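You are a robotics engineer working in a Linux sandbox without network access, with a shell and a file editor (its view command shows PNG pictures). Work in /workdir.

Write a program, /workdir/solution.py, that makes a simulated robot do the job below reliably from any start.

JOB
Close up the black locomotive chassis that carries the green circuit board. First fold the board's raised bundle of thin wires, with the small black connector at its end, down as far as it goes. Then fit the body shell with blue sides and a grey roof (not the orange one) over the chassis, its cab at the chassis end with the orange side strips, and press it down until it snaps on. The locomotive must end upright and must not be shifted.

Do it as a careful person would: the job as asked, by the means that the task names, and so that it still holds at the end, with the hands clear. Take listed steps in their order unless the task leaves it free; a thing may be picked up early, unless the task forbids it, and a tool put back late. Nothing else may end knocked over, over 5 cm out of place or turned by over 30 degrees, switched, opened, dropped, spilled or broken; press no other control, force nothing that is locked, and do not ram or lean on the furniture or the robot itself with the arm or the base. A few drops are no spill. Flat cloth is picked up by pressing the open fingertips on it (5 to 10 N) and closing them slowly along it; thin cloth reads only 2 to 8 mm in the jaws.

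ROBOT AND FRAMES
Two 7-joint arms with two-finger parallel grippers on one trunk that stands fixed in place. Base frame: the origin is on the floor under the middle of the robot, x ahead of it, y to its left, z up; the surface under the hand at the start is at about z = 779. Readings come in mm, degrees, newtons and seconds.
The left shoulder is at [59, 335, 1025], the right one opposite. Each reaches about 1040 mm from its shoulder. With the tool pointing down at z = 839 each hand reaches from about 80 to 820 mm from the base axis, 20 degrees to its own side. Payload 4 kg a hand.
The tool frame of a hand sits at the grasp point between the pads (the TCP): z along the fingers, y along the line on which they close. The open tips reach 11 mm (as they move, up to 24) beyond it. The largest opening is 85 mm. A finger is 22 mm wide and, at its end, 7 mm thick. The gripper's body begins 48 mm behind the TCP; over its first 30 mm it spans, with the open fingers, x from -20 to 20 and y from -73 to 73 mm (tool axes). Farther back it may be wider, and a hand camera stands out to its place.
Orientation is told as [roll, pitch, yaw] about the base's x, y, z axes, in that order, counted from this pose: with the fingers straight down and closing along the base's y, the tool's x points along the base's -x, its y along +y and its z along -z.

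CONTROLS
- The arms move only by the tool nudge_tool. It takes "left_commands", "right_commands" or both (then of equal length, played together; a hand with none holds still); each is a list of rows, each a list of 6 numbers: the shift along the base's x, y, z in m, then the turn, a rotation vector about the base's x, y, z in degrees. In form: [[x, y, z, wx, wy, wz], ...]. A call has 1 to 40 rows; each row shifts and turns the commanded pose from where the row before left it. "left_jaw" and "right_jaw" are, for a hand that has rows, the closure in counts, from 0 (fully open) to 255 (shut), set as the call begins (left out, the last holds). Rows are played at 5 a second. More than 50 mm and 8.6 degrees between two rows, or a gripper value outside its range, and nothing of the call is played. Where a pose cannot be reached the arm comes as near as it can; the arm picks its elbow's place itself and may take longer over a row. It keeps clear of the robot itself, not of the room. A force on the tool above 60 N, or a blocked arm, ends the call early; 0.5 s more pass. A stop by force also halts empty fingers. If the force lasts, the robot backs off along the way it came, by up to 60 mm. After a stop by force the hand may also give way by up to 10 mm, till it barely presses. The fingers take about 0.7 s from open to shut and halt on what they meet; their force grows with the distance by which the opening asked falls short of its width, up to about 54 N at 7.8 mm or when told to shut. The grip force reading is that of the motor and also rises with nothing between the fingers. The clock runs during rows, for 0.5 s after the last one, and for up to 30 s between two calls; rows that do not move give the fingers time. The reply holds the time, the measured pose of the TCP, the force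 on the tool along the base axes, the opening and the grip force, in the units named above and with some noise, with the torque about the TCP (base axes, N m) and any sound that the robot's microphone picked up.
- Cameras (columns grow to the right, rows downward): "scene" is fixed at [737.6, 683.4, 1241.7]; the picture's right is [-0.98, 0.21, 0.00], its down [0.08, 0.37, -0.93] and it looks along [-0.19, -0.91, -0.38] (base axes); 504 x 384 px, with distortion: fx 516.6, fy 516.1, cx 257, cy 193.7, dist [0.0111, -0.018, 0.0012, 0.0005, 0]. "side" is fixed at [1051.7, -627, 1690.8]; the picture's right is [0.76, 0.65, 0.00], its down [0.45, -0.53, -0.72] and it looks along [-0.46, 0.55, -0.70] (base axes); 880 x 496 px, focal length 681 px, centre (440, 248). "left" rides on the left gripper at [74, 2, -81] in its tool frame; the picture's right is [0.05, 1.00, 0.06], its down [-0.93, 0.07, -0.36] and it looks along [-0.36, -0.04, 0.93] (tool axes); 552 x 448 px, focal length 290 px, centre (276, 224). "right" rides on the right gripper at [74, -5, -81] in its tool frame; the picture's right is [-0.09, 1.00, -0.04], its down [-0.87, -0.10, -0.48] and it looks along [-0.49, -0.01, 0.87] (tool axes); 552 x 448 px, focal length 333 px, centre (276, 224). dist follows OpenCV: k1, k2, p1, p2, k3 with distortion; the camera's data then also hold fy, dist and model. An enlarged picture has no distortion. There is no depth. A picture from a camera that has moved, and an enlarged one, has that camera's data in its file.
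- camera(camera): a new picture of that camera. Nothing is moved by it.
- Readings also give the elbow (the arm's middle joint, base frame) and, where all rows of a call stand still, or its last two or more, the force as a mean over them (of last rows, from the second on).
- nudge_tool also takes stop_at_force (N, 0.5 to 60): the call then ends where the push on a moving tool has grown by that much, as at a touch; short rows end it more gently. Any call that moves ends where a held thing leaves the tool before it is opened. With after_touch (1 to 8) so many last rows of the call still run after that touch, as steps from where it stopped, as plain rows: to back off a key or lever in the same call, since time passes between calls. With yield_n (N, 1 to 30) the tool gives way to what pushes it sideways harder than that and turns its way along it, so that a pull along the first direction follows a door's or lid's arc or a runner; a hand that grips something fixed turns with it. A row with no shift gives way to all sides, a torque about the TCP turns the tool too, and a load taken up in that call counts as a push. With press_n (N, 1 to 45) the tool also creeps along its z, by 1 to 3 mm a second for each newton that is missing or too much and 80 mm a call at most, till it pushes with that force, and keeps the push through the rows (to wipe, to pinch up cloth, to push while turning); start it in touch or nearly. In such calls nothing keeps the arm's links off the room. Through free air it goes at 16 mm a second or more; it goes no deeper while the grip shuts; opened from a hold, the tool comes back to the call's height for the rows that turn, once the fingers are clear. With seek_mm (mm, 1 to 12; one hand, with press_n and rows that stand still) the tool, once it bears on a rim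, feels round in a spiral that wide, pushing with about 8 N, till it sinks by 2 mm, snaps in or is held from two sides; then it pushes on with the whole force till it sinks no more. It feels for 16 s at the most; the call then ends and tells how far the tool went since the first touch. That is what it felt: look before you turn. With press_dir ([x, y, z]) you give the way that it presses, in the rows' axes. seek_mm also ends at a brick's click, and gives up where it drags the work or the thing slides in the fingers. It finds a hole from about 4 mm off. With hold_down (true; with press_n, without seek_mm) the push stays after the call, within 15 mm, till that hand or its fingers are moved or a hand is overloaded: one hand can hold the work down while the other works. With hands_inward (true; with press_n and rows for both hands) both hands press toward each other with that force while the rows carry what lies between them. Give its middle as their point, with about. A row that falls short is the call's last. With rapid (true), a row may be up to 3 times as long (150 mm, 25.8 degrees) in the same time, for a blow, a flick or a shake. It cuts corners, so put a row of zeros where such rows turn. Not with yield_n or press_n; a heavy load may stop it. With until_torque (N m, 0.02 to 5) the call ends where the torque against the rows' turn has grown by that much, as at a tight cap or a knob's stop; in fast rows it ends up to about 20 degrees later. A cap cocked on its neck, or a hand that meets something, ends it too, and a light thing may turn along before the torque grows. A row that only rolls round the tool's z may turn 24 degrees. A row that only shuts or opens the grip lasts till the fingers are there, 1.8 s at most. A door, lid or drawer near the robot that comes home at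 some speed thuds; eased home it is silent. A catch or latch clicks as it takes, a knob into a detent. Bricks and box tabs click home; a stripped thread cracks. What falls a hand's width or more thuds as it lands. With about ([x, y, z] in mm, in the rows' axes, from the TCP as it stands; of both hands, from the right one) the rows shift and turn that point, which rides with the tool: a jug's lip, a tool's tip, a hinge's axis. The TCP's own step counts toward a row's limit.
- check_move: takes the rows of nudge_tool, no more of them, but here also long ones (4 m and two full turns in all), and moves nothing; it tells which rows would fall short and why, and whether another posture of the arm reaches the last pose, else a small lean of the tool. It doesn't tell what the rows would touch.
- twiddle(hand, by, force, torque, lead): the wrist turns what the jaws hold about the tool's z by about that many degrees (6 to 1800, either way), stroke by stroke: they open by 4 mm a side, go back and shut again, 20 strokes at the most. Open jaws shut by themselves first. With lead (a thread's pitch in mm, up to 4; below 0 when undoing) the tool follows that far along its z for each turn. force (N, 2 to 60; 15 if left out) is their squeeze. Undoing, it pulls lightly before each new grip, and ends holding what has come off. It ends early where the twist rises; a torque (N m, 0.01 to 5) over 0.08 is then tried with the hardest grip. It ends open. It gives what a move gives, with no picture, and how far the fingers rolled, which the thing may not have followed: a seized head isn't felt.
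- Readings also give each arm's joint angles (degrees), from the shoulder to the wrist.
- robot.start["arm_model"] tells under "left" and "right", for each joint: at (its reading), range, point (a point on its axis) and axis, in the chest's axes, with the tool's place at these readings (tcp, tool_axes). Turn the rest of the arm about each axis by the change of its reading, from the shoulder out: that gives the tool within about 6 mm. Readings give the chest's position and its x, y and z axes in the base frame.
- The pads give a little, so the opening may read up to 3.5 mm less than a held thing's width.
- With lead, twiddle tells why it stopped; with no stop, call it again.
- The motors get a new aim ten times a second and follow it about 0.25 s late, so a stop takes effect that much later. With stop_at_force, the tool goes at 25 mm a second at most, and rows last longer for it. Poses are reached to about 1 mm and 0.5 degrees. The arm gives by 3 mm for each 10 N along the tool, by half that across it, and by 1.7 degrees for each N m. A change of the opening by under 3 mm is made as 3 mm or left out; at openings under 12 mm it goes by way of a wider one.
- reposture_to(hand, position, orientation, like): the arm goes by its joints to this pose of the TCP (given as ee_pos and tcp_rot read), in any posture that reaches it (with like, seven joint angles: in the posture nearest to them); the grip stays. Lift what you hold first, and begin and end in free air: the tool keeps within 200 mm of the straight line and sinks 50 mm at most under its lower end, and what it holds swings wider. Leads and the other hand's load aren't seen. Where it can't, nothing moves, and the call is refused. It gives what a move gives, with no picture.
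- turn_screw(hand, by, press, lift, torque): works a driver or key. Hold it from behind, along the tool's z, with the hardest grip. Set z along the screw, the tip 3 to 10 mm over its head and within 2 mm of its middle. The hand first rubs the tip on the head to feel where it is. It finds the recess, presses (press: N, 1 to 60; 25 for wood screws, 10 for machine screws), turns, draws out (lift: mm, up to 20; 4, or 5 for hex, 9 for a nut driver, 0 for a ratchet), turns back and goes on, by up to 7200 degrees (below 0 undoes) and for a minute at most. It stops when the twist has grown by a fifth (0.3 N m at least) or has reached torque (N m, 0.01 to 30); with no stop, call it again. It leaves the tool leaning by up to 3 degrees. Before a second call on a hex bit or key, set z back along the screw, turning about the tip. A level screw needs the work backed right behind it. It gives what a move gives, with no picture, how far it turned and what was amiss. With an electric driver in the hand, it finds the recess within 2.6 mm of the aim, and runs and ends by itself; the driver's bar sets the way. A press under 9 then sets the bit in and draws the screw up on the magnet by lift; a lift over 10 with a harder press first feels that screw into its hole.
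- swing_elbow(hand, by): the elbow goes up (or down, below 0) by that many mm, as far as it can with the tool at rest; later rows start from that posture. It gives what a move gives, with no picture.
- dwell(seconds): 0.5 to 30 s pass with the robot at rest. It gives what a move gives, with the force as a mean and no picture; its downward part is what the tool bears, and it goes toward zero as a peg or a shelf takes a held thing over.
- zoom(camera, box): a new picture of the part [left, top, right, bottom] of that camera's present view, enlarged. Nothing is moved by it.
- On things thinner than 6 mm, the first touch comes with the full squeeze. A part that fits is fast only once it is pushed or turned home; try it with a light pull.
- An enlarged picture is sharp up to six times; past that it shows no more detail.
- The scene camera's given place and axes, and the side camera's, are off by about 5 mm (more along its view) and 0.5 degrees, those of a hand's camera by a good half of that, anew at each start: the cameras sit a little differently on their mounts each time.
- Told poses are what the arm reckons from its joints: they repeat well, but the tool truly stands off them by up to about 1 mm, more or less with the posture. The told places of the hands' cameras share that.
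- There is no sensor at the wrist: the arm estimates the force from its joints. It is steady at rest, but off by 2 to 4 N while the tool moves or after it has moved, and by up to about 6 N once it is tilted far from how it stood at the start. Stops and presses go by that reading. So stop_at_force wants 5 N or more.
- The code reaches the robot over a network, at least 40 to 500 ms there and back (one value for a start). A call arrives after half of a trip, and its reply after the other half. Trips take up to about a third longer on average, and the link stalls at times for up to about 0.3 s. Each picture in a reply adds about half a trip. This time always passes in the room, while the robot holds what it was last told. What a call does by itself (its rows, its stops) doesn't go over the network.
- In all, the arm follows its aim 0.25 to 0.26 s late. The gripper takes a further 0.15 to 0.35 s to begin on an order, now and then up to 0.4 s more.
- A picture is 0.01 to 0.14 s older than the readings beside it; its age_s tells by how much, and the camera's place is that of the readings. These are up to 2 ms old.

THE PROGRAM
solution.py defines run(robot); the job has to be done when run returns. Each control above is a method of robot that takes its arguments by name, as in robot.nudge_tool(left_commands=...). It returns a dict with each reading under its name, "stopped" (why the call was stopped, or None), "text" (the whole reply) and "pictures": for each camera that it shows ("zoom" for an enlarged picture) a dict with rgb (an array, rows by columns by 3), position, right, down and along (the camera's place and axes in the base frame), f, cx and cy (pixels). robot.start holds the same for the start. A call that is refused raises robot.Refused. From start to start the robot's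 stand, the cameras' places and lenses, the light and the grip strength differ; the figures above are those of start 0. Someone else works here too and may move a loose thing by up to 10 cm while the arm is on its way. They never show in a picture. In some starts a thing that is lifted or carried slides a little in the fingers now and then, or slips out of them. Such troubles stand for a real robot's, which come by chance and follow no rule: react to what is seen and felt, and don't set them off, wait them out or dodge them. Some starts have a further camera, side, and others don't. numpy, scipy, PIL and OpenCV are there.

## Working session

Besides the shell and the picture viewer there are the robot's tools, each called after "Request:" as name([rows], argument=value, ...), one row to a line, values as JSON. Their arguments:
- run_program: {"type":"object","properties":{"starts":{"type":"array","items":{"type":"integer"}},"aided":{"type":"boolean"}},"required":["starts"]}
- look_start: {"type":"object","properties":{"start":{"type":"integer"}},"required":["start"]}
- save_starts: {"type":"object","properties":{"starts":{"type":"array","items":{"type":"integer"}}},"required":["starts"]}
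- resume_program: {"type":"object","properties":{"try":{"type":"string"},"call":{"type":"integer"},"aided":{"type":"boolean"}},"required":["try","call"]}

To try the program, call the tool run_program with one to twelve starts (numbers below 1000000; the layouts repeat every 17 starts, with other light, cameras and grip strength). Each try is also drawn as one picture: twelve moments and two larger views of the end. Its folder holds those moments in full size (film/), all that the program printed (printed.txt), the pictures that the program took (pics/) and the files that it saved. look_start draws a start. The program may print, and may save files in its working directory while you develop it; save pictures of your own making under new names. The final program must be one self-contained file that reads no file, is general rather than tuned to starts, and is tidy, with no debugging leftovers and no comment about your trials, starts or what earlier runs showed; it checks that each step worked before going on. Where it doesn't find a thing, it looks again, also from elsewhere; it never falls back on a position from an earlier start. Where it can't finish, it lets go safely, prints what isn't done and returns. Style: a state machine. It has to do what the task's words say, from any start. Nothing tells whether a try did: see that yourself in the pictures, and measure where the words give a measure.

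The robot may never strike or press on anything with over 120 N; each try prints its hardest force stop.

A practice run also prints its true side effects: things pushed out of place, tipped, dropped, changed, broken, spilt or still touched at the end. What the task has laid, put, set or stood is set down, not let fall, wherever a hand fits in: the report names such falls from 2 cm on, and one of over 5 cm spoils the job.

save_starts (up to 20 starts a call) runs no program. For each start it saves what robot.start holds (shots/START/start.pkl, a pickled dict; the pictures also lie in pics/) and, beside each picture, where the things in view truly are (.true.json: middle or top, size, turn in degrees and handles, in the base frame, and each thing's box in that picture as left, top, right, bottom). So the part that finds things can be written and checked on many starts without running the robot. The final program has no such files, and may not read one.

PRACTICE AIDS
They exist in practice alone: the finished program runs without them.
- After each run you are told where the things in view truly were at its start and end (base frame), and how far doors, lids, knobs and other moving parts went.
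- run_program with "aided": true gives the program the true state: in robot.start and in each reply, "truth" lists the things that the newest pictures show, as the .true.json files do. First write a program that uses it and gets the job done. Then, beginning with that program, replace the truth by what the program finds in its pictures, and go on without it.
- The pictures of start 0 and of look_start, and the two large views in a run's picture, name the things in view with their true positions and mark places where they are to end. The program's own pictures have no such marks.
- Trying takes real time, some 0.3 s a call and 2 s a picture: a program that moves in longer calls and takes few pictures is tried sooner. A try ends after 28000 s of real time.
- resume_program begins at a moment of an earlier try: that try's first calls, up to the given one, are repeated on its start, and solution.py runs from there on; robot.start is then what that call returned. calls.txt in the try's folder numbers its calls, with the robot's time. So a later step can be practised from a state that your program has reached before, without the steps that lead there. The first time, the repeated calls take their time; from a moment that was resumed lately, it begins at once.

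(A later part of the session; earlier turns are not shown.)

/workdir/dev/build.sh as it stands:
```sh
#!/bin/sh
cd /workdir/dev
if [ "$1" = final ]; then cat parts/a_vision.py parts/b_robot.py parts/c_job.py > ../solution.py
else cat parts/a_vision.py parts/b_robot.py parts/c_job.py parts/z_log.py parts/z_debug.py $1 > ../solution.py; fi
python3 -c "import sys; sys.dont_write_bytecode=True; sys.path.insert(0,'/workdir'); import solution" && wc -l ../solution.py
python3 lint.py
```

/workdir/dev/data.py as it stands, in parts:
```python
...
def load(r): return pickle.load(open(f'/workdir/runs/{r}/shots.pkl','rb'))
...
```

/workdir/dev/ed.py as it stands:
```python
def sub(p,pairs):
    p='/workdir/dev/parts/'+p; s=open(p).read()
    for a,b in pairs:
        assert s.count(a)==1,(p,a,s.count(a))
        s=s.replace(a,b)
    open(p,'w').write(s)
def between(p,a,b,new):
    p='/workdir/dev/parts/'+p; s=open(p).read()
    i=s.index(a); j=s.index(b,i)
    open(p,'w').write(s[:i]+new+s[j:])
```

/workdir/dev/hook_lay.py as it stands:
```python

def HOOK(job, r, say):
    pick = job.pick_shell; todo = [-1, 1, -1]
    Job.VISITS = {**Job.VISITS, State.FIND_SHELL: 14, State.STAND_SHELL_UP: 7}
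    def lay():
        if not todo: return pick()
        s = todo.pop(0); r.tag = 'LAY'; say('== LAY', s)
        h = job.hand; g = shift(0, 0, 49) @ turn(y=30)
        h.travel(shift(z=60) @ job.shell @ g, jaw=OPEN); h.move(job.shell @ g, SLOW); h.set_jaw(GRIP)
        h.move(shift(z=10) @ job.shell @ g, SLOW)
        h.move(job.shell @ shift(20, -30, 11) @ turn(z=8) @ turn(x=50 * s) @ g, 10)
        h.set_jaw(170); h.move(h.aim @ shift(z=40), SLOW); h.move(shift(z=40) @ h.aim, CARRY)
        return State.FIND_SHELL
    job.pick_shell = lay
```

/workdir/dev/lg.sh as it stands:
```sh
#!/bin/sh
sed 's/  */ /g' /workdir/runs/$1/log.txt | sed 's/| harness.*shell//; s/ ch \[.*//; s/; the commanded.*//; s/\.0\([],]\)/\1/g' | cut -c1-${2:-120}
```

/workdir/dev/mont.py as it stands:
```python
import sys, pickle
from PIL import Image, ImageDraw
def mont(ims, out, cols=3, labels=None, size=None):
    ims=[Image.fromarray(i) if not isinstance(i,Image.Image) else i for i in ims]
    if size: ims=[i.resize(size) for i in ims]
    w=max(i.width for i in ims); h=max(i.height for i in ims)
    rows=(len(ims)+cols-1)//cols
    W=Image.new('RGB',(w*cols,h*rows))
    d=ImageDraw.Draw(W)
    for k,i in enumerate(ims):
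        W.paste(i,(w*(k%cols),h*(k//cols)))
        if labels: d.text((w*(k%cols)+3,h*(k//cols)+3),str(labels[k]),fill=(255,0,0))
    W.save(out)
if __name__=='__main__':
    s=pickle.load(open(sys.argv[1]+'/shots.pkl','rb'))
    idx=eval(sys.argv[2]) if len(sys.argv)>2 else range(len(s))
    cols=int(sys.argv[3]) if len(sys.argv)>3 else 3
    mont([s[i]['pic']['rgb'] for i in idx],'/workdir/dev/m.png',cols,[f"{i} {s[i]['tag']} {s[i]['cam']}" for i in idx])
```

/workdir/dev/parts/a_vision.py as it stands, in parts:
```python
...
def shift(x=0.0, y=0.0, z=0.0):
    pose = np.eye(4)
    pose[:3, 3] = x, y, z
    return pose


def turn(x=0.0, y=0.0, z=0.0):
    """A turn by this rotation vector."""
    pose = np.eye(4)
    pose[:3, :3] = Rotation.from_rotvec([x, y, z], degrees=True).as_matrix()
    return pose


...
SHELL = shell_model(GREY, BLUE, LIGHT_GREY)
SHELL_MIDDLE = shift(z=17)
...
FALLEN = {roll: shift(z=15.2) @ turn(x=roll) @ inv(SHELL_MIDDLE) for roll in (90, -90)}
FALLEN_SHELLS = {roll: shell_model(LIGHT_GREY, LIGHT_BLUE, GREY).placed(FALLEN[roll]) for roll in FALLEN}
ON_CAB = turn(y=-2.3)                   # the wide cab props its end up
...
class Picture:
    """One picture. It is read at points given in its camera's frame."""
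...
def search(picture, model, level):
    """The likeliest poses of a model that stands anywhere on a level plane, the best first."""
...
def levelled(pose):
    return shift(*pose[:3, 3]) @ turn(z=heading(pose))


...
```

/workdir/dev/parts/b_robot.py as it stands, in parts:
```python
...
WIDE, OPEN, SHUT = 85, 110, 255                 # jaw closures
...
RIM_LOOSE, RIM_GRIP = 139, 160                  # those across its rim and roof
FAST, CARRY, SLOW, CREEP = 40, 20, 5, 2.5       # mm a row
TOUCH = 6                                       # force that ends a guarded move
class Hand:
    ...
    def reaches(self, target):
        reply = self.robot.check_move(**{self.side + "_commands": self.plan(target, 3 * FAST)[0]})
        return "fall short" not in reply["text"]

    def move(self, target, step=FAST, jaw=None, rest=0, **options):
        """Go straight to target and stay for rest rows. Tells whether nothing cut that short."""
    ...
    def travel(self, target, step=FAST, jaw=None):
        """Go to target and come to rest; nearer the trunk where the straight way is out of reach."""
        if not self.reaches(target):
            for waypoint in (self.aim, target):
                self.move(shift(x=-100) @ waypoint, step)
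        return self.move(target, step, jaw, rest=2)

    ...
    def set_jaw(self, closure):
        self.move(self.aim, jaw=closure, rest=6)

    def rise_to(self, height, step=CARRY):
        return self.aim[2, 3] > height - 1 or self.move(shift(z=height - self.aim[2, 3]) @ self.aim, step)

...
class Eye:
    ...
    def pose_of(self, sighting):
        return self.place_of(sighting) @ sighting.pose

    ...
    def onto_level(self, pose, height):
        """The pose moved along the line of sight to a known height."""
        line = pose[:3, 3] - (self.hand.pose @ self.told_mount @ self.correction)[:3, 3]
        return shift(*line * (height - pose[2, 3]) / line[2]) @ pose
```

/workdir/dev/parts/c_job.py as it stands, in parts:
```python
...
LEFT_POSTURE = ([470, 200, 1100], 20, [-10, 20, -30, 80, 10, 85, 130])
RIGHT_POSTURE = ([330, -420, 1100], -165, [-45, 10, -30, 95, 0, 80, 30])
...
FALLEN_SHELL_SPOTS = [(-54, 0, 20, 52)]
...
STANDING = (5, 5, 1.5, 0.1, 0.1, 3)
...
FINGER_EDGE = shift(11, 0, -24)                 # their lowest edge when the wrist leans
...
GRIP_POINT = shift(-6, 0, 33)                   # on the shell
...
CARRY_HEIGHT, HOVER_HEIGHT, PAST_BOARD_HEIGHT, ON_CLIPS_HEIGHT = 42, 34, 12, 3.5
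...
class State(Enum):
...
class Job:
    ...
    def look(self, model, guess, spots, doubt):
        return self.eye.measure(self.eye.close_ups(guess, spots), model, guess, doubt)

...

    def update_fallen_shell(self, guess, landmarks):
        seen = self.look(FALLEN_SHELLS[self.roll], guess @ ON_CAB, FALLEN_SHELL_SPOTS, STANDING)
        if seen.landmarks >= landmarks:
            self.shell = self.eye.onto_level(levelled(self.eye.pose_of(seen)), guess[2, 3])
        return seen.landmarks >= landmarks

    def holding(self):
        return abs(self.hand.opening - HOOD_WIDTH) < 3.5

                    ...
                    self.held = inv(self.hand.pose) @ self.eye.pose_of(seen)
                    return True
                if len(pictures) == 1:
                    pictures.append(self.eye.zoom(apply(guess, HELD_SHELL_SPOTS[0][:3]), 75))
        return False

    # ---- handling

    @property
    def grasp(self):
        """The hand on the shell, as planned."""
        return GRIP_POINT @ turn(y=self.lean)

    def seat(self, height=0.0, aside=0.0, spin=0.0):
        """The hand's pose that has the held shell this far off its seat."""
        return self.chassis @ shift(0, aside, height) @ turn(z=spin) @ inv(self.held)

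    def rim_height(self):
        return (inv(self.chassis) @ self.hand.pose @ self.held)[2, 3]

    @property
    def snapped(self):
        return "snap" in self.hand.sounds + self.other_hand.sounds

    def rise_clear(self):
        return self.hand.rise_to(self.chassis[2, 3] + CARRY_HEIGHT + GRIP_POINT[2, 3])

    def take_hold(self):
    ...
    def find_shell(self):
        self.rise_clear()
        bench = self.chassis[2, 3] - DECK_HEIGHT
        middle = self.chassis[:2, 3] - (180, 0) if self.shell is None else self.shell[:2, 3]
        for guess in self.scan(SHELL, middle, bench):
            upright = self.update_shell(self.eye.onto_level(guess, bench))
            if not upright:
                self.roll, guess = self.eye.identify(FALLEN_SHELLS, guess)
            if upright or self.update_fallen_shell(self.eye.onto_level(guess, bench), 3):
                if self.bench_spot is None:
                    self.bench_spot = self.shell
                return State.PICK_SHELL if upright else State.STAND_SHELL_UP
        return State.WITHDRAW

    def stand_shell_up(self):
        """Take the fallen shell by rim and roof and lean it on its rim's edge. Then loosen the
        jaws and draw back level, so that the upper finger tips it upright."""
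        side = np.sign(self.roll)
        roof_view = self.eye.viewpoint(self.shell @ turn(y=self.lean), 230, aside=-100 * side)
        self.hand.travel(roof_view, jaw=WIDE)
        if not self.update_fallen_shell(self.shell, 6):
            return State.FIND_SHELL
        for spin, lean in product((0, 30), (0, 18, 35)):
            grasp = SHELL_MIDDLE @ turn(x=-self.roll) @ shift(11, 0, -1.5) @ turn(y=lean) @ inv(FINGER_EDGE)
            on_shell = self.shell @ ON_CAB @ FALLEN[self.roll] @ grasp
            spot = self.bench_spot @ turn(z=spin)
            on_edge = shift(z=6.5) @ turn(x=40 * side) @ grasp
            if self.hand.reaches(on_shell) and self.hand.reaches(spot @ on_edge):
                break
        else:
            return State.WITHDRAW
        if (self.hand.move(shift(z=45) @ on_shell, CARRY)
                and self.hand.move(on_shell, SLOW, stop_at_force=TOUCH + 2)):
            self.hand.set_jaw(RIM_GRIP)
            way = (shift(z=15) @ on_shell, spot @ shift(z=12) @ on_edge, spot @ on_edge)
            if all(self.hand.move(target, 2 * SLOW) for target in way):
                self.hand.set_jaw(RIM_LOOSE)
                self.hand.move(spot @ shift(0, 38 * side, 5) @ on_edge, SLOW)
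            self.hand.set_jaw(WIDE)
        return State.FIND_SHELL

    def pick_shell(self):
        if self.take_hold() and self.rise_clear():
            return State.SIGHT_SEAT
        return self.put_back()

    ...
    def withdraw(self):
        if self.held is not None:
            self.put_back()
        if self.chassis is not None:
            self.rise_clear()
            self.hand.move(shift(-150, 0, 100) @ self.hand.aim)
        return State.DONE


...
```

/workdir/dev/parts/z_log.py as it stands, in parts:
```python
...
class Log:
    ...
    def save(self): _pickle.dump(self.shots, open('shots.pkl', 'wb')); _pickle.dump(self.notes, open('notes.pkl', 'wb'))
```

```bash
cd /workdir && for s in 24 23 22; do echo "-- $s"; dev/lg.sh 028_start$s 100 | sed -n '/== LAY/,/SIGHT_SEAT/p' | grep -v 'search\|measure SHELL\|su True\|== FIND' | head -26 | sed 's/STAND_SHELL_UP t/SU/; s/measure None/m/'; done | awk '!/^ m 4/ || c++<3'; dev/lg.sh 028_start22 | sed -n '/== CHECK_HARNESS/,/FIND_SHELL/p' | grep 'angle\|mv'; grep '== CHECK_HARNESS' runs/028_start22/log.txt | cut -c1-70
```

```text
-- 24
== LAY -1
 m 9 [-1.08 -1.73 -1.64 0.01 -0.01 2.90]
== SU 116.5 shot 26  [424, -30, 802] -76.0 90
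 m 4 [-1.18 -0.82 -2.37 -0.03 -0.03 0.02]
 m 8 [-1.61 -2.25 -1.88 0.02 -0.04 2.17]
== SU 141.5 shot 32  [424, -30, 802] -76.0 90
 m 4 [-1.26 -0.41 -2.18 -0.02 -0.02 0.15]
 m 8 [-1.29 -1.36 -0.74 0.01 -0.01 2.23]
== SU 166.9 shot 38  [424, -30, 802] -76.0 90
 m 4 [-1.59 -0.43 -2.24 -0.02 -0.03 0.08]
 m 8 [-1.90 -2.48 -2.37 0.01 -0.03 2.26]
== SU 191.3 shot 44  [424, -30, 802] -76.0 90
 m 8 [-2.15 -2.69 -2.73 0.01 -0.03 2.24]
== SU 216.0 shot 50  [424, -30, 802] -76.0 90
 m 5 [-0.81 -0.57 -2.35 -0.02 -0.02 0.10]
 m 8 [-1.11 -1.97 -1.93 0.01 -0.02 2.25]
== SU 241.0 shot 56  [424, -30, 802] -76.0 90
 m 8 [-1.58 -2.50 -2.39 0.01 -0.02 2.23]
== SU 265.3 shot 62  [424, -30, 802] -76.0 90
 m 5 [-0.90 -0.49 -2.30 -0.02 -0.01 0.12]
 m 8 [-1.87 -1.82 -1.62 0.00 -0.01 2.41]
== WITHDRAW t 289.3 shot 68  [424, -30, 802] -76.0 90
 !! left hand out of reach, approached as far as the arm can: row 5 (row 5: the arm would meet the r
Not done: the blue shell is not snapped onto the chassis.
-- 23
== LAY -1
 !! stopped in row 1 (left hand): the held thing left the tool
== LAY 1
 !! stopped in row 5 (left hand): the held thing left the tool
== LAY -1
 m 6 [-3.35 -1.08 -2.46 -0.02 -0.03 2.78]
== SU 189.4 shot 32  [618, -60, 795] -48.0 90
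 m 6 [-2.12 -1.44 -2.35 -0.02 0.01 0.15]
 !! left hand out of reach, approached as far as the arm can: row 5 (row 5: joint 4 at its end (1 is
 su False [640.80 -54.80 817.90] 38.4 0.0 [ 0.20 -0.50 -0.80] [628, -74, 798] -56.0 0 
== PICK_SHELL t 243.2 shot 36  [628, -74, 798] -56.0 0
 !! stopped in row 4 (left hand): the held thing left the tool
== SU 276.6 shot 43  [654, -75, 795] -61.0 90
== SU 302.6 shot 49  [654, -75, 795] -61.0 90
== SU 328.4 shot 55  [654, -75, 795] -61.0 90
== SU 354.4 shot 61  [654, -75, 795] -61.0 90
== SU 379.9 shot 67  [654, -75, 795] -61.0 90
-- 22
== LAY -1
 m 8 [-4.15 -2.64 -2.21 -0.02 -0.03 3.69]
== SU 102.5 shot 28  [550, -26, 794] -69.0 90
 m 5 [-0.59 -0.48 -1.97 -0.04 0.00 0.28]
 m 8 [-3.80 -3.07 -2.58 -0.02 -0.04 2.83]
== SU 123.6 shot 34  [550, -26, 794] -69.0 90
 m 6 [-0.68 -0.55 -1.97 -0.03 0.01 0.37]
 !! left hand out of reach, approached as far as the arm can: row 5 (row 5: joint 4, 6 at its end (1
 su False [573.60 -29.60 814.40] 38.4 0.0 [-0.10 0.80 1.50] [554, -42, 796] -74.0 0 
 !! left hand out of reach, approached as far as the arm can: row 4 (row 4: joint 4, 6 at its end (1
== LAY 1
== SU 208.8 shot 43  [601, -3, 794] -64.0 90
 m 6 [ 0.02 1.02 -0.92 0.03 -0.03 0.21]
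== LAY -1
 m 8 [-3.79 -2.51 -2.30 -0.02 -0.02 3.29]
== SU 290.5 shot 52  [547, -28, 794] -68.0 90
 m 6 [-0.53 -0.48 -1.60 -0.03 -0.02 0.20]
 !! left hand out of reach, approached as far as the arm can: row 6 (row 6: joint 4, 6 at its end (1
 su False [575.30 -28.60 815.50] 38.4 0.0 [ 1.30 -1.60 1.10] [551, -43, 796] -75.0 0 
== PICK_SHELL t 336.7 shot 56  [551, -43, 796] -75.0 0
== SIGHT_SEAT t 358.6 shot 58  [550, -43, 875] -75.0 0
 harness angle -41.5
 mv True [52.91 -1.89 43.22] [-1.28 1.87 -0.30]
 mv True [57.84 -2.31 34.82] [-1.22 1.65 -1.00]
 mv True [57.02 -2.30 24.73] [-0.69 1.76 -0.90]
 harness angle -92.0
 mv True [57.57 -2.09 27.99] [ 0.91 1.05 -1.40]
 mv True [56.59 -1.59 22.59] [ 0.79 0.97 -1.20]
 harness angle -96.5
 mv True [56.11 -2.33 22.71] [ 0.25 0.77 1.00]
 harness angle -101.5
== CHECK_HARNESS t 31.4 shot 16 | harness -40.0 -25.0 shell [549.0, -4
== CHECK_HARNESS t 45.0 shot 17 | harness -92.7 -25.2 shell [549.0, -4
== CHECK_HARNESS t 53.0 shot 18 | harness -97.6 -25.2 shell [549.0, -4
== CHECK_HARNESS t 60.0 shot 19 | harness -103.0 -13.4 shell [549.0, -
```

```bash
cd /workdir/dev && python3 -B - <<'E'
from ed import *
between('c_job.py','    def update_fallen_shell(self','    def holding(self):','''    def update_fallen_shell(self, guess):
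        seen = self.look(FALLEN_SHELLS[self.roll], guess @ ON_CAB, FALLEN_SHELL_SPOTS, STANDING)
        if seen.landmarks >= 3:
            self.shell = self.eye.onto_level(levelled(self.eye.pose_of(seen)), guess[2, 3])
        return seen.landmarks >= 3

''')
between('c_job.py','    def stand_shell_up(self):','    def pick_shell(self):','''    def stand_shell_up(self):
        """Take the fallen shell by rim and roof and lean it on its rim's edge. Then loosen the
        jaws and draw back level, so that the upper finger tips it upright."""
        side = np.sign(self.roll)
        for spin, lean in product((0, 30), (0, 20, 36)):
            grasp = SHELL_MIDDLE @ turn(x=-self.roll) @ shift(11, 0, -1.5) @ turn(y=lean) @ inv(FINGER_EDGE)
            on_side = ON_CAB @ FALLEN[self.roll] @ grasp
            on_edge, drawn_back = (self.bench_spot @ turn(z=spin) @ offset @ turn(x=40 * side) @ grasp
                                   for offset in (shift(z=6.5), shift(0, 38 * side, 11.5)))
            if self.hand.reaches(shift(z=70) @ self.shell @ on_side) and self.hand.reaches(drawn_back):
                break
        if (self.hand.travel(shift(z=70) @ self.shell @ on_side, jaw=WIDE)
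                and self.update_fallen_shell(self.shell)
                and self.hand.move(shift(z=30) @ self.shell @ on_side, CARRY)
                and self.hand.move(self.shell @ on_side, SLOW, stop_at_force=TOUCH + 2)):
            self.hand.set_jaw(RIM_GRIP)
            way = (shift(z=15) @ self.hand.aim, shift(z=12) @ on_edge, on_edge)
            if all(self.hand.move(target, 2 * SLOW) for target in way):
                self.hand.set_jaw(RIM_LOOSE)
                self.hand.move(drawn_back, SLOW)
            self.hand.set_jaw(OPEN)
        return State.FIND_SHELL

''')
sub('c_job.py',[('self.update_fallen_shell(self.eye.onto_level(guess, bench), 3):','self.update_fallen_shell(self.eye.onto_level(guess, bench)):'),
('''        if self.chassis is not None:
            self.rise_clear()
            self.hand.move(shift(-150, 0, 100) @ self.hand.aim)
''','''        if self.chassis is not None:
            for hand, (position, yaw, _) in ((self.other_hand, RIGHT_POSTURE), (self.hand, LEFT_POSTURE)):
                hand.rise_to(self.clear_height)
                hand.move(shift(*position) @ turn(z=yaw))
'''),
('''    def rise_clear(self):
        return self.hand.rise_to(self.chassis[2, 3] + CARRY_HEIGHT + GRIP_POINT[2, 3])
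''','''    @property
    def clear_height(self):
        return self.chassis[2, 3] + CARRY_HEIGHT + GRIP_POINT[2, 3]

    def rise_clear(self):
        return self.hand.rise_to(self.clear_height)
''')])
E
sed -i 's/g = shift(0, 0, 49) @ turn(y=30)/g = shift(0, 0, 42) @ turn(y=30)/' hook_lay.py
./build.sh hook_lay.py
```

```text
1055 ../solution.py
undefined: set() set() set()
unused: {'true_shell', 'true_chassis', 'd'} long: []
```

Request:
run_program(starts=[24,23,29], aided=true)

```text
start 24: the program ran to its end; ended at 511 s after 245 calls; force stops 0; side effects: none; picture: runs/029_start24/film.png
truly, at the start (base frame, mm): wire harness middle [605.0, 82.0, 857.0], turned to -40.0 degrees (shut -100.0, open 0.0); locomotive chassis middle [614.0, 32.0, 826.0], turned -77.0 degrees; harness socket middle [603.0, 95.0, 863.0], turned to -25.0 degrees (shut -25.0, open 90.0); blue spare shell middle [424.0, -44.0, 804.0], turned -85.0 degrees; front truck swivel middle [600.0, 98.0, 817.0], turned to -0.0 degrees (shut 0.0, open 9.0); five-pin plug middle [637.0, 85.0, 844.0], turned -60.0 degrees; front truck middle [599.0, 100.0, 813.0], turned to -0.0 degrees (shut 0.0, open 4.0); steel probe middle [541.0, 76.0, 789.0], turned -72.0 degrees; sound decoder middle [614.0, 35.0, 846.0], turned -77.0 degrees; roller stand middle [597.0, 113.0, 795.0], turned -77.0 degrees; rear truck swivel middle [628.0, -28.0, 817.0], turned to -0.0 degrees (shut 0.0, open 9.0); locomotive shell middle [676.0, 77.0, 850.0], turned -79.0 degrees; rear truck middle [628.0, -30.0, 813.0], turned to 0.0 degrees (shut 0.0, open 4.0); motor flywheel middle [613.0, 37.0, 830.0], turned to 0.0 degrees (shut 0.0, open 360.0); roller stand middle [603.0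, 83.0, 795.0], turned -77.0 degrees; roller stand middle [631.0, -43.0, 795.0], turned -77.0 degrees
truly, at the end (base frame, mm): wire harness middle [606.0, 81.0, 847.0], turned to -99.2 degrees (shut -100.0, open 0.0); locomotive chassis middle [614.0, 32.0, 826.0], turned -78.0 degrees; five-pin plug middle [637.0, 85.0, 844.0], turned -60.0 degrees; front truck middle [600.0, 100.0, 813.0], turned to -0.0 degrees (shut 0.0, open 4.0); steel probe middle [541.0, 76.0, 789.0], turned -72.0 degrees; sound decoder middle [614.0, 35.0, 846.0], turned -78.0 degrees; blue spare shell middle [614.0, 33.0, 841.0], turned -78.0 degrees; roller stand middle [597.0, 112.0, 795.0], turned -78.0 degrees; motor flywheel middle [613.0, 37.0, 830.0], turned to 2.2 degrees (shut 0.0, open 360.0); speaker lead middle [673.0, 72.0, 851.0]; locomotive shell middle [676.0, 77.0, 851.0], turned -79.0 degrees; roller stand middle [604.0, 83.0, 795.0], turned -78.0 degrees; wedge foam cradle middle [665.0, 75.0, 812.0]; kitchen scale middle [319.0, -642.0, 795.0], turned -91.0 degrees; boxed speaker middle [696.0, 14.0, 844.0], turned -79.0 degrees; rear truck leading wheelset middle [624.0, -13.0, 807.0], turned to 0.2 degrees (shut 0.0, open 360.0)
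truly, parts that move: wire harness turns from -100 (shut) to 0 (open) degrees: -40 at the start, -99.5 to -40 on the way, -99.2 at the end; harness socket turns from -25 (shut) to 90 (open) degrees: -25 at the start, -27.4 to -24.4 on the way, -24.6 at the end; front truck swivel turns from 0 (shut) to 9 (open) degrees: -0 at the start, -0.1 to 0.1 on the way, 0.1 at the end; front truck turns from 0 (shut) to 4 (open) degrees: -0 at the start, -0.1 to 0.1 on the way, -0 at the end; rear truck swivel turns from 0 (shut) to 9 (open) degrees: -0 at the start, -0.1 to 0.2 on the way, 0.2 at the end; rear truck turns from 0 (shut) to 4 (open) degrees: 0 at the start, -0.1 to 0.1 on the way, 0 at the end; motor flywheel turns from 0 (shut) to 360 (open) degrees: 0 at the start, 0 to 2.2 on the way, 2.2 at the end; orange motor lead turns from 0 (shut) to 40 (open) degrees: 0 at the start, 0 to 0 on the way, -0 at the end
folded True fitted True sounds snap lean 25 {'CHECK_HARNESS': 3, 'FOLD_HARNESS': 2, 'FIND_SHELL': 7, 'STAND_SHELL_UP': 3, 'PICK_SHELL': 4, 'CHECK_FIT': 2}

start 23: the program ran to its end; ended at 825 s after 379 calls; force stops 0; side effects: spare shell tipped; picture: runs/029_start23/film.png
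truly, at the start (base frame, mm): wire harness middle [807.0, 66.0, 850.0], turned to -40.0 degrees (shut -100.0, open 0.0); locomotive chassis middle [821.0, 17.0, 820.0], turned -71.0 degrees; blue spare shell middle [626.0, -77.0, 798.0], turned -56.0 degrees
truly, at the end (base frame, mm): wire harness middle [808.0, 64.0, 841.0], turned to -98.9 degrees (shut -100.0, open 0.0); locomotive chassis middle [822.0, 17.0, 820.0], turned -71.0 degrees; harness socket middle [804.0, 76.0, 833.0], turned to -25.0 degrees (shut -25.0, open 90.0)
truly, parts that move: wire harness turns from -100 (shut) to 0 (open) degrees: -40 at the start, -98.9 to -40 on the way, -98.9 at the end; harness socket turns from -25 (shut) to 90 (open) degrees: -25 at the start, -25 to -25 on the way, -25 at the end; motor flywheel turns from 0 (shut) to 360 (open) degrees: 0 at the start, 0 to 0 on the way, 0 at the end; front truck turns from 0 (shut) to 4 (open) degrees: -0 at the start, -0 to -0 on the way, -0 at the end; rear truck swivel turns from 0 (shut) to 9 (open) degrees: -0 at the start, -0.1 to 0.1 on the way, -0.1 at the end; rear truck turns from 0 (shut) to 4 (open) degrees: 0 at the start, 0 to 0 on the way, 0 at the end; orange motor lead turns from 0 (shut) to 40 (open) degrees: 0 at the start, 0 to 0 on the way, 0 at the end; front truck swivel turns from 0 (shut) to 9 (open) degrees: -0 at the start, -0 to 0.1 on the way, 0 at the end
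folded True fitted False sounds  lean 39 {'CHECK_HARNESS': 3, 'FOLD_HARNESS': 2, 'FIND_SHELL': 13, 'STAND_SHELL_UP': 7, 'PICK_SHELL': 5, 'SIGHT_SEAT': 2}

start 29: the program ran to its end; ended at 384 s after 164 calls; force stops 0; side effects: spare shell tipped; picture: runs/029_start29/film.png
truly, at the start (base frame, mm): wire harness middle [641.0, 220.0, 844.0], turned to -40.0 degrees (shut -100.0, open 0.0); locomotive chassis middle [656.0, 171.0, 813.0], turned -70.0 degrees; blue spare shell middle [479.0, 83.0, 791.0], turned -66.0 degrees; steel probe middle [537.0, 140.0, 776.0], turned -50.0 degrees; harness socket middle [637.0, 232.0, 850.0], turned to -25.0 degrees (shut -25.0, open 90.0); track cleaning block middle [621.0, 521.0, 783.0], turned -65.0 degrees; red track feeder middle [519.0, 606.0, 783.0]; black track feeder middle [534.0, 610.0, 784.0]; sound decoder middle [655.0, 174.0, 833.0], turned -70.0 degrees; front truck middle [633.0, 236.0, 800.0], turned to -0.0 degrees (shut 0.0, open 4.0); five-pin plug middle [672.0, 227.0, 832.0], turned -53.0 degrees; rear truck swivel middle [677.0, 113.0, 804.0], turned to -0.0 degrees (shut 0.0, open 9.0); motor flywheel middle [655.0, 176.0, 818.0], turned to 0.0 degrees (shut 0.0, open 360.0); rear truck middle [678.0, 111.0, 800.0], turned to 0.0 degrees (shut 0.0, open 4.0); roller stand middle [629.0, 248.0, 783.0], turned -70.0 degrees; mixing cup middle [630.0, 622.0, 799.0], turned -101.0 degrees
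truly, at the end (base frame, mm): wire harness middle [642.0, 218.0, 834.0], turned to -98.7 degrees (shut -100.0, open 0.0); locomotive chassis middle [656.0, 171.0, 813.0], turned -70.0 degrees; blue spare shell middle [520.0, 129.0, 792.0], turned -55.0 degrees; harness socket middle [638.0, 230.0, 827.0], turned to -26.3 degrees (shut -25.0, open 90.0); sound decoder middle [655.0, 174.0, 833.0], turned -70.0 degrees; steel probe middle [537.0, 140.0, 776.0], turned -50.0 degrees; five-pin plug middle [672.0, 227.0, 832.0], turned -53.0 degrees; motor flywheel middle [655.0, 176.0, 818.0], turned to -0.0 degrees (shut 0.0, open 360.0); front truck middle [633.0, 236.0, 800.0], turned to -0.0 degrees (shut 0.0, open 4.0); kitchen scale middle [447.0, -535.0, 782.0], turned -84.0 degrees; kitchen scale tare button middle [368.0, -599.0, 793.0], slid to -0.0 (shut 0.0, open 2.0); locomotive shell middle [712.0, 223.0, 838.0], turned -72.0 degrees; roller stand middle [629.0, 248.0, 783.0], turned -70.0 degrees; roller stand middle [639.0, 220.0, 783.0], turned -70.0 degrees; rear truck swivel middle [677.0, 113.0, 804.0], turned to 0.1 degrees (shut 0.0, open 9.0); rear truck middle [678.0, 111.0, 800.0], turned to 0.0 degrees (shut 0.0, open 4.0)
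truly, parts that move: wire harness turns from -100 (shut) to 0 (open) degrees: -40 at the start, -98.7 to -40 on the way, -98.7 at the end; harness socket turns from -25 (shut) to 90 (open) degrees: -25 at the start, -36.2 to -25 on the way, -26.3 at the end; front truck turns from 0 (shut) to 4 (open) degrees: -0 at the start, -0 to -0 on the way, -0 at the end; rear truck swivel turns from 0 (shut) to 9 (open) degrees: -0 at the start, -0 to 0.1 on the way, 0.1 at the end; motor flywheel turns from 0 (shut) to 360 (open) degrees: 0 at the start, 0 to 0 on the way, -0 at the end; rear truck turns from 0 (shut) to 4 (open) degrees: 0 at the start, 0 to 0 on the way, 0 at the end; kitchen scale tare button slides from 0 (shut) to 2 (open) mm: -0 at the start, -0 to -0 on the way, -0 at the end; throttle speed knob turns from 0 (shut) to 270 (open) degrees: 0 at the start, 0 to 0 on the way, 0 at the end
folded True fitted False sounds  lean 25 {'CHECK_HARNESS': 3, 'FOLD_HARNESS': 2, 'FIND_SHELL': 4, 'PICK_SHELL': 2}
```

```bash
cd /workdir && dev/lg.sh 029_start23 100 | sed -n '/== LAY/,$p' | grep '==\|!!' | sed 's/STAND_SHELL_UP t/SU/; s/ shot [0-9]*//' ; dev/lg.sh 029_start23 100 | tail -32 | grep -v 'su True' | head -14;  echo; dev/lg.sh 029_start29 100 | sed -n '/== LAY/,$p' | head -24
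```

```text
== LAY -1
== FIND_SHELL t 112.6  [625, -55, 795] -55.0 90
== SU 118.3  [625, -55, 795] -55.0 90
 !! stopped in row 2 (left hand): the held thing left the tool
== FIND_SHELL t 153.0  [634, -51, 795] -60.0 90
== SU 159.3  [634, -51, 795] -60.0 90
 !! stopped in row 2 (left hand): the held thing left the tool
== FIND_SHELL t 193.6  [632, -52, 795] -60.0 90
== SU 199.9  [632, -52, 795] -60.0 90
== FIND_SHELL t 246.2  [629, -75, 798] -57.0 0
== LAY 1
== FIND_SHELL t 291.8  [660, -25, 795] -46.0 90
== SU 298.5  [660, -25, 795] -46.0 90
== FIND_SHELL t 343.8  [624, -78, 798] -55.0 0
== LAY -1
== FIND_SHELL t 387.8  [618, -62, 795] -50.0 90
== SU 393.5  [618, -62, 795] -50.0 90
== FIND_SHELL t 439.3  [627, -74, 798] -57.0 0
== PICK_SHELL t 446.5  [627, -74, 798] -57.0 0
== SIGHT_SEAT t 473.7  [627, -75, 878] -57.0 0
 !! stopped in row 5 (left hand): the held thing left the tool
== FIND_SHELL t 478.2  [683, -17, 795] -68.0 90
== SU 520.4  [683, -17, 795] -68.0 90
== FIND_SHELL t 565.0  [622, -79, 798] -56.0 0
== PICK_SHELL t 571.2  [622, -79, 798] -56.0 0
== SIGHT_SEAT t 598.5  [621, -80, 878] -57.0 0
 !! stopped in row 7 (left hand): the held thing left the tool
== FIND_SHELL t 603.1  [765, 34, 796] -63.0 85
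== SU 704.5  [765, 34, 796] -63.0 85
== FIND_SHELL t 727.3  [765, 34, 796] -63.0 85
== WITHDRAW t 799.0  [765, 34, 796] -63.0 85
 measure None 0 [ 0.00 0.00 0.00 -0.00 0.00 -0.00]
 measure SHELL 0 [ 0.00 -0.00 0.00 -0.00 0.00 0.00]
 measure None 0 [-0.00 0.00 0.00 0.00 0.00 -0.00]
 search 0.50@[687, 619, 766] 0.50@[687, 618, 767] 0.49@[683, 616, 772] 0.37@[678, -110, 769] 0.32@[4
 measure SHELL 0 [-0.00 0.00 0.00 0.00 -0.00 0.00]
 measure None 3 [-1.63 2.29 -3.26 -0.01 0.03 5.26]
== STAND_SHELL_UP t 704.5 shot 113  [765, 34, 796] -63.0 85
 measure None 0 [ 0.00 -0.00 0.00 -0.00 -0.00 -0.00]
== FIND_SHELL t 727.3 shot 114  [765, 34, 796] -63.0 85
 search 0.50@[688, 593, 763] 0.50@[688, 593, 763] 0.50@[688, 593, 763] 0.47@[686, 621, 762] 0.18@[58
 measure SHELL 1 [-0.60 -3.47 -0.23 0.00 -0.00 1.04]
 measure None 2 [-0.71 0.89 -1.13 0.00 -0.01 4.42]
 measure SHELL 1 [ 1.32 -3.47 -0.22 0.00 -0.00 0.96]
 measure None 2 [ 0.74 -0.70 2.54 -0.00 0.02 -1.96]

== LAY -1
== FIND_SHELL t 119.2 shot 21  [475, 101, 789] -61.0 90
 search 0.52@[477, 107, 784] 0.50@[760, 229, 787] 0.50@[760, 229, 787] 0.50@[763, 230, 784] 0.33@[47
 measure SHELL 1 [ 3.89 1.04 -0.11 -0.00 0.00 -0.14]
 measure None 4 [-0.17 -0.95 -1.61 -0.02 -0.03 0.47]
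== STAND_SHELL_UP t 125.5 shot 26  [475, 101, 789] -61.0 90
 su True [ 476.80 101.20 881.60] 57.0 0.1 [-1.30 -1.20 0.30] [475, 101, 789] -61.0 90 
 measure None 4 [ 0.15 1.09 -0.59 0.00 0.00 0.38]
 su True [ 475.70 100.50 841.00] 57.0 0.0 [-0.40 0.50 0.10] [475, 101, 789] -61.0 90 
 su True [ 475.80 99.90 811.60] 57.0 0.1 [-0.90 -0.30 -0.20] [475, 101, 789] -61.0 90 
 su True [ 475.80 99.90 811.60] 33.3 17.9 [-0.80 -0.30 -0.40] [474, 101, 789] -61.0 90 
 su True [ 475.60 100.10 826.90] 33.3 18.1 [-0.80 -0.80 -2.80] [474, 101, 804] -61.0 90 
 su True [ 485.60 85.70 818.70] 33.3 26.6 [-1.50 3.10 -1.90] [468, 78, 803] -65.0 43 
 su True [ 484.80 84.70 809.40] 33.3 26.8 [-2.10 1.70 5.40] [467, 77, 794] -65.0 43 
 su True [ 484.90 84.70 809.40] 38.9 0.1 [-1.80 2.00 0.80] [467, 77, 794] -65.0 43 
 su True [ 519.40 101.00 811.50] 38.9 0.1 [-2.40 2.50 -0.20] [481, 84, 791] -65.0 0 
 su True [ 519.30 100.90 811.60] 48.8 0.1 [-2.40 2.40 -0.10] [481, 84, 791] -65.0 0 
== FIND_SHELL t 169.8 shot 27  [481, 84, 791] -65.0 0
 search 0.74@[484, 87, 768] 0.74@[484, 86, 768] 0.74@[485, 86, 767] 0.27@[373, 117, 772] 0.20@[358, 
 measure SHELL 8 [-1.35 -0.95 -1.02 -0.03 -0.00 0.61]
== LAY 1
== FIND_SHELL t 213.5 shot 30  [520, 129, 792] -55.0 76
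 search 0.64@[551, 140, 763] 0.64@[540, 140, 775] 0.64@[534, 140, 781] 0.24@[387, 124, 802] 0.18@[40
 measure SHELL 2 [ 2.79 3.83 -1.41 -0.00 -0.02 4.01]
```

```bash
cd /workdir/dev && grep '== FIND_SHELL t \(478\|603\)' ../runs/029_start23/log.txt | cut -c1-40; cat > t12.py <<'E'
exec(open('data.py').read())
from PIL import Image
ims=[]
for run,t0,t1,bench in (('029_start23',478,520,780.3),('029_start23',603,650,780.3),('029_start29',213,262,773.3)):
    S=load(run)
    idx=[i for i,x in enumerate(S) if x['cam']=='left' and t0<x['read']['time']<t1]
    for i in idx[:3]:
        x=S[i]; t=x['truth']['blue spare shell']; p=Picture(x['pic'])
        print(run,i,t['centre'],t['tilt'],p.camera[:3,3].round())
        for name,m in (('up',SHELL),*FALLEN_SHELLS.items()):
            print('    ',name,' '.join('%.2f@%s' % (c[0], (p.camera @ c[1])[:3, 3].round().astype(int).tolist()) for c in search(p,m,inv(p.camera)@shift(*p.camera[:2,3],bench))[:4:3]))
    ims+= [S[idx[0]]['pic']['rgb'],S[idx[2]]['pic']['rgb']]
Image.fromarray(np.vstack([np.hstack([cv2.resize(i,(440,357)) for i in ims[k::2]]) for k in (0,1)])).save('v.png')
E
python3 t12.py
```

```text
== FIND_SHELL t 478.2 shot 62 | harness 
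== FIND_SHELL t 603.1 shot 83 | harness 
029_start23 62 [683.0, -17.0, 795.0] 90 [ 395.00  -76.00 1136.00]
     up 0.64@[718, -11, 763] 0.30@[428, 1, 776]
     90 0.86@[682, -15, 777] 0.83@[692, -17, 766]
     -90 0.75@[679, -16, 780] 0.74@[683, -17, 776]
029_start23 67 [683.0, -17.0, 795.0] 90 [ 265.00  -76.00 1136.00]
     up 0.40@[310, -79, 802] 0.30@[380, -159, 792]
     90 0.57@[696, -9, 765] 0.47@[381, -454, 796]
     -90 0.48@[381, -440, 796] 0.44@[696, -8, 765]Traceback (most recent call last):
  File "/workdir/dev/t12.py", line 12, in <module>
    ims+= [S[idx[0]]['pic']['rgb'],S[idx[2]]['pic']['rgb']]
                                     ~~~^^^
IndexError: list index out of range
```

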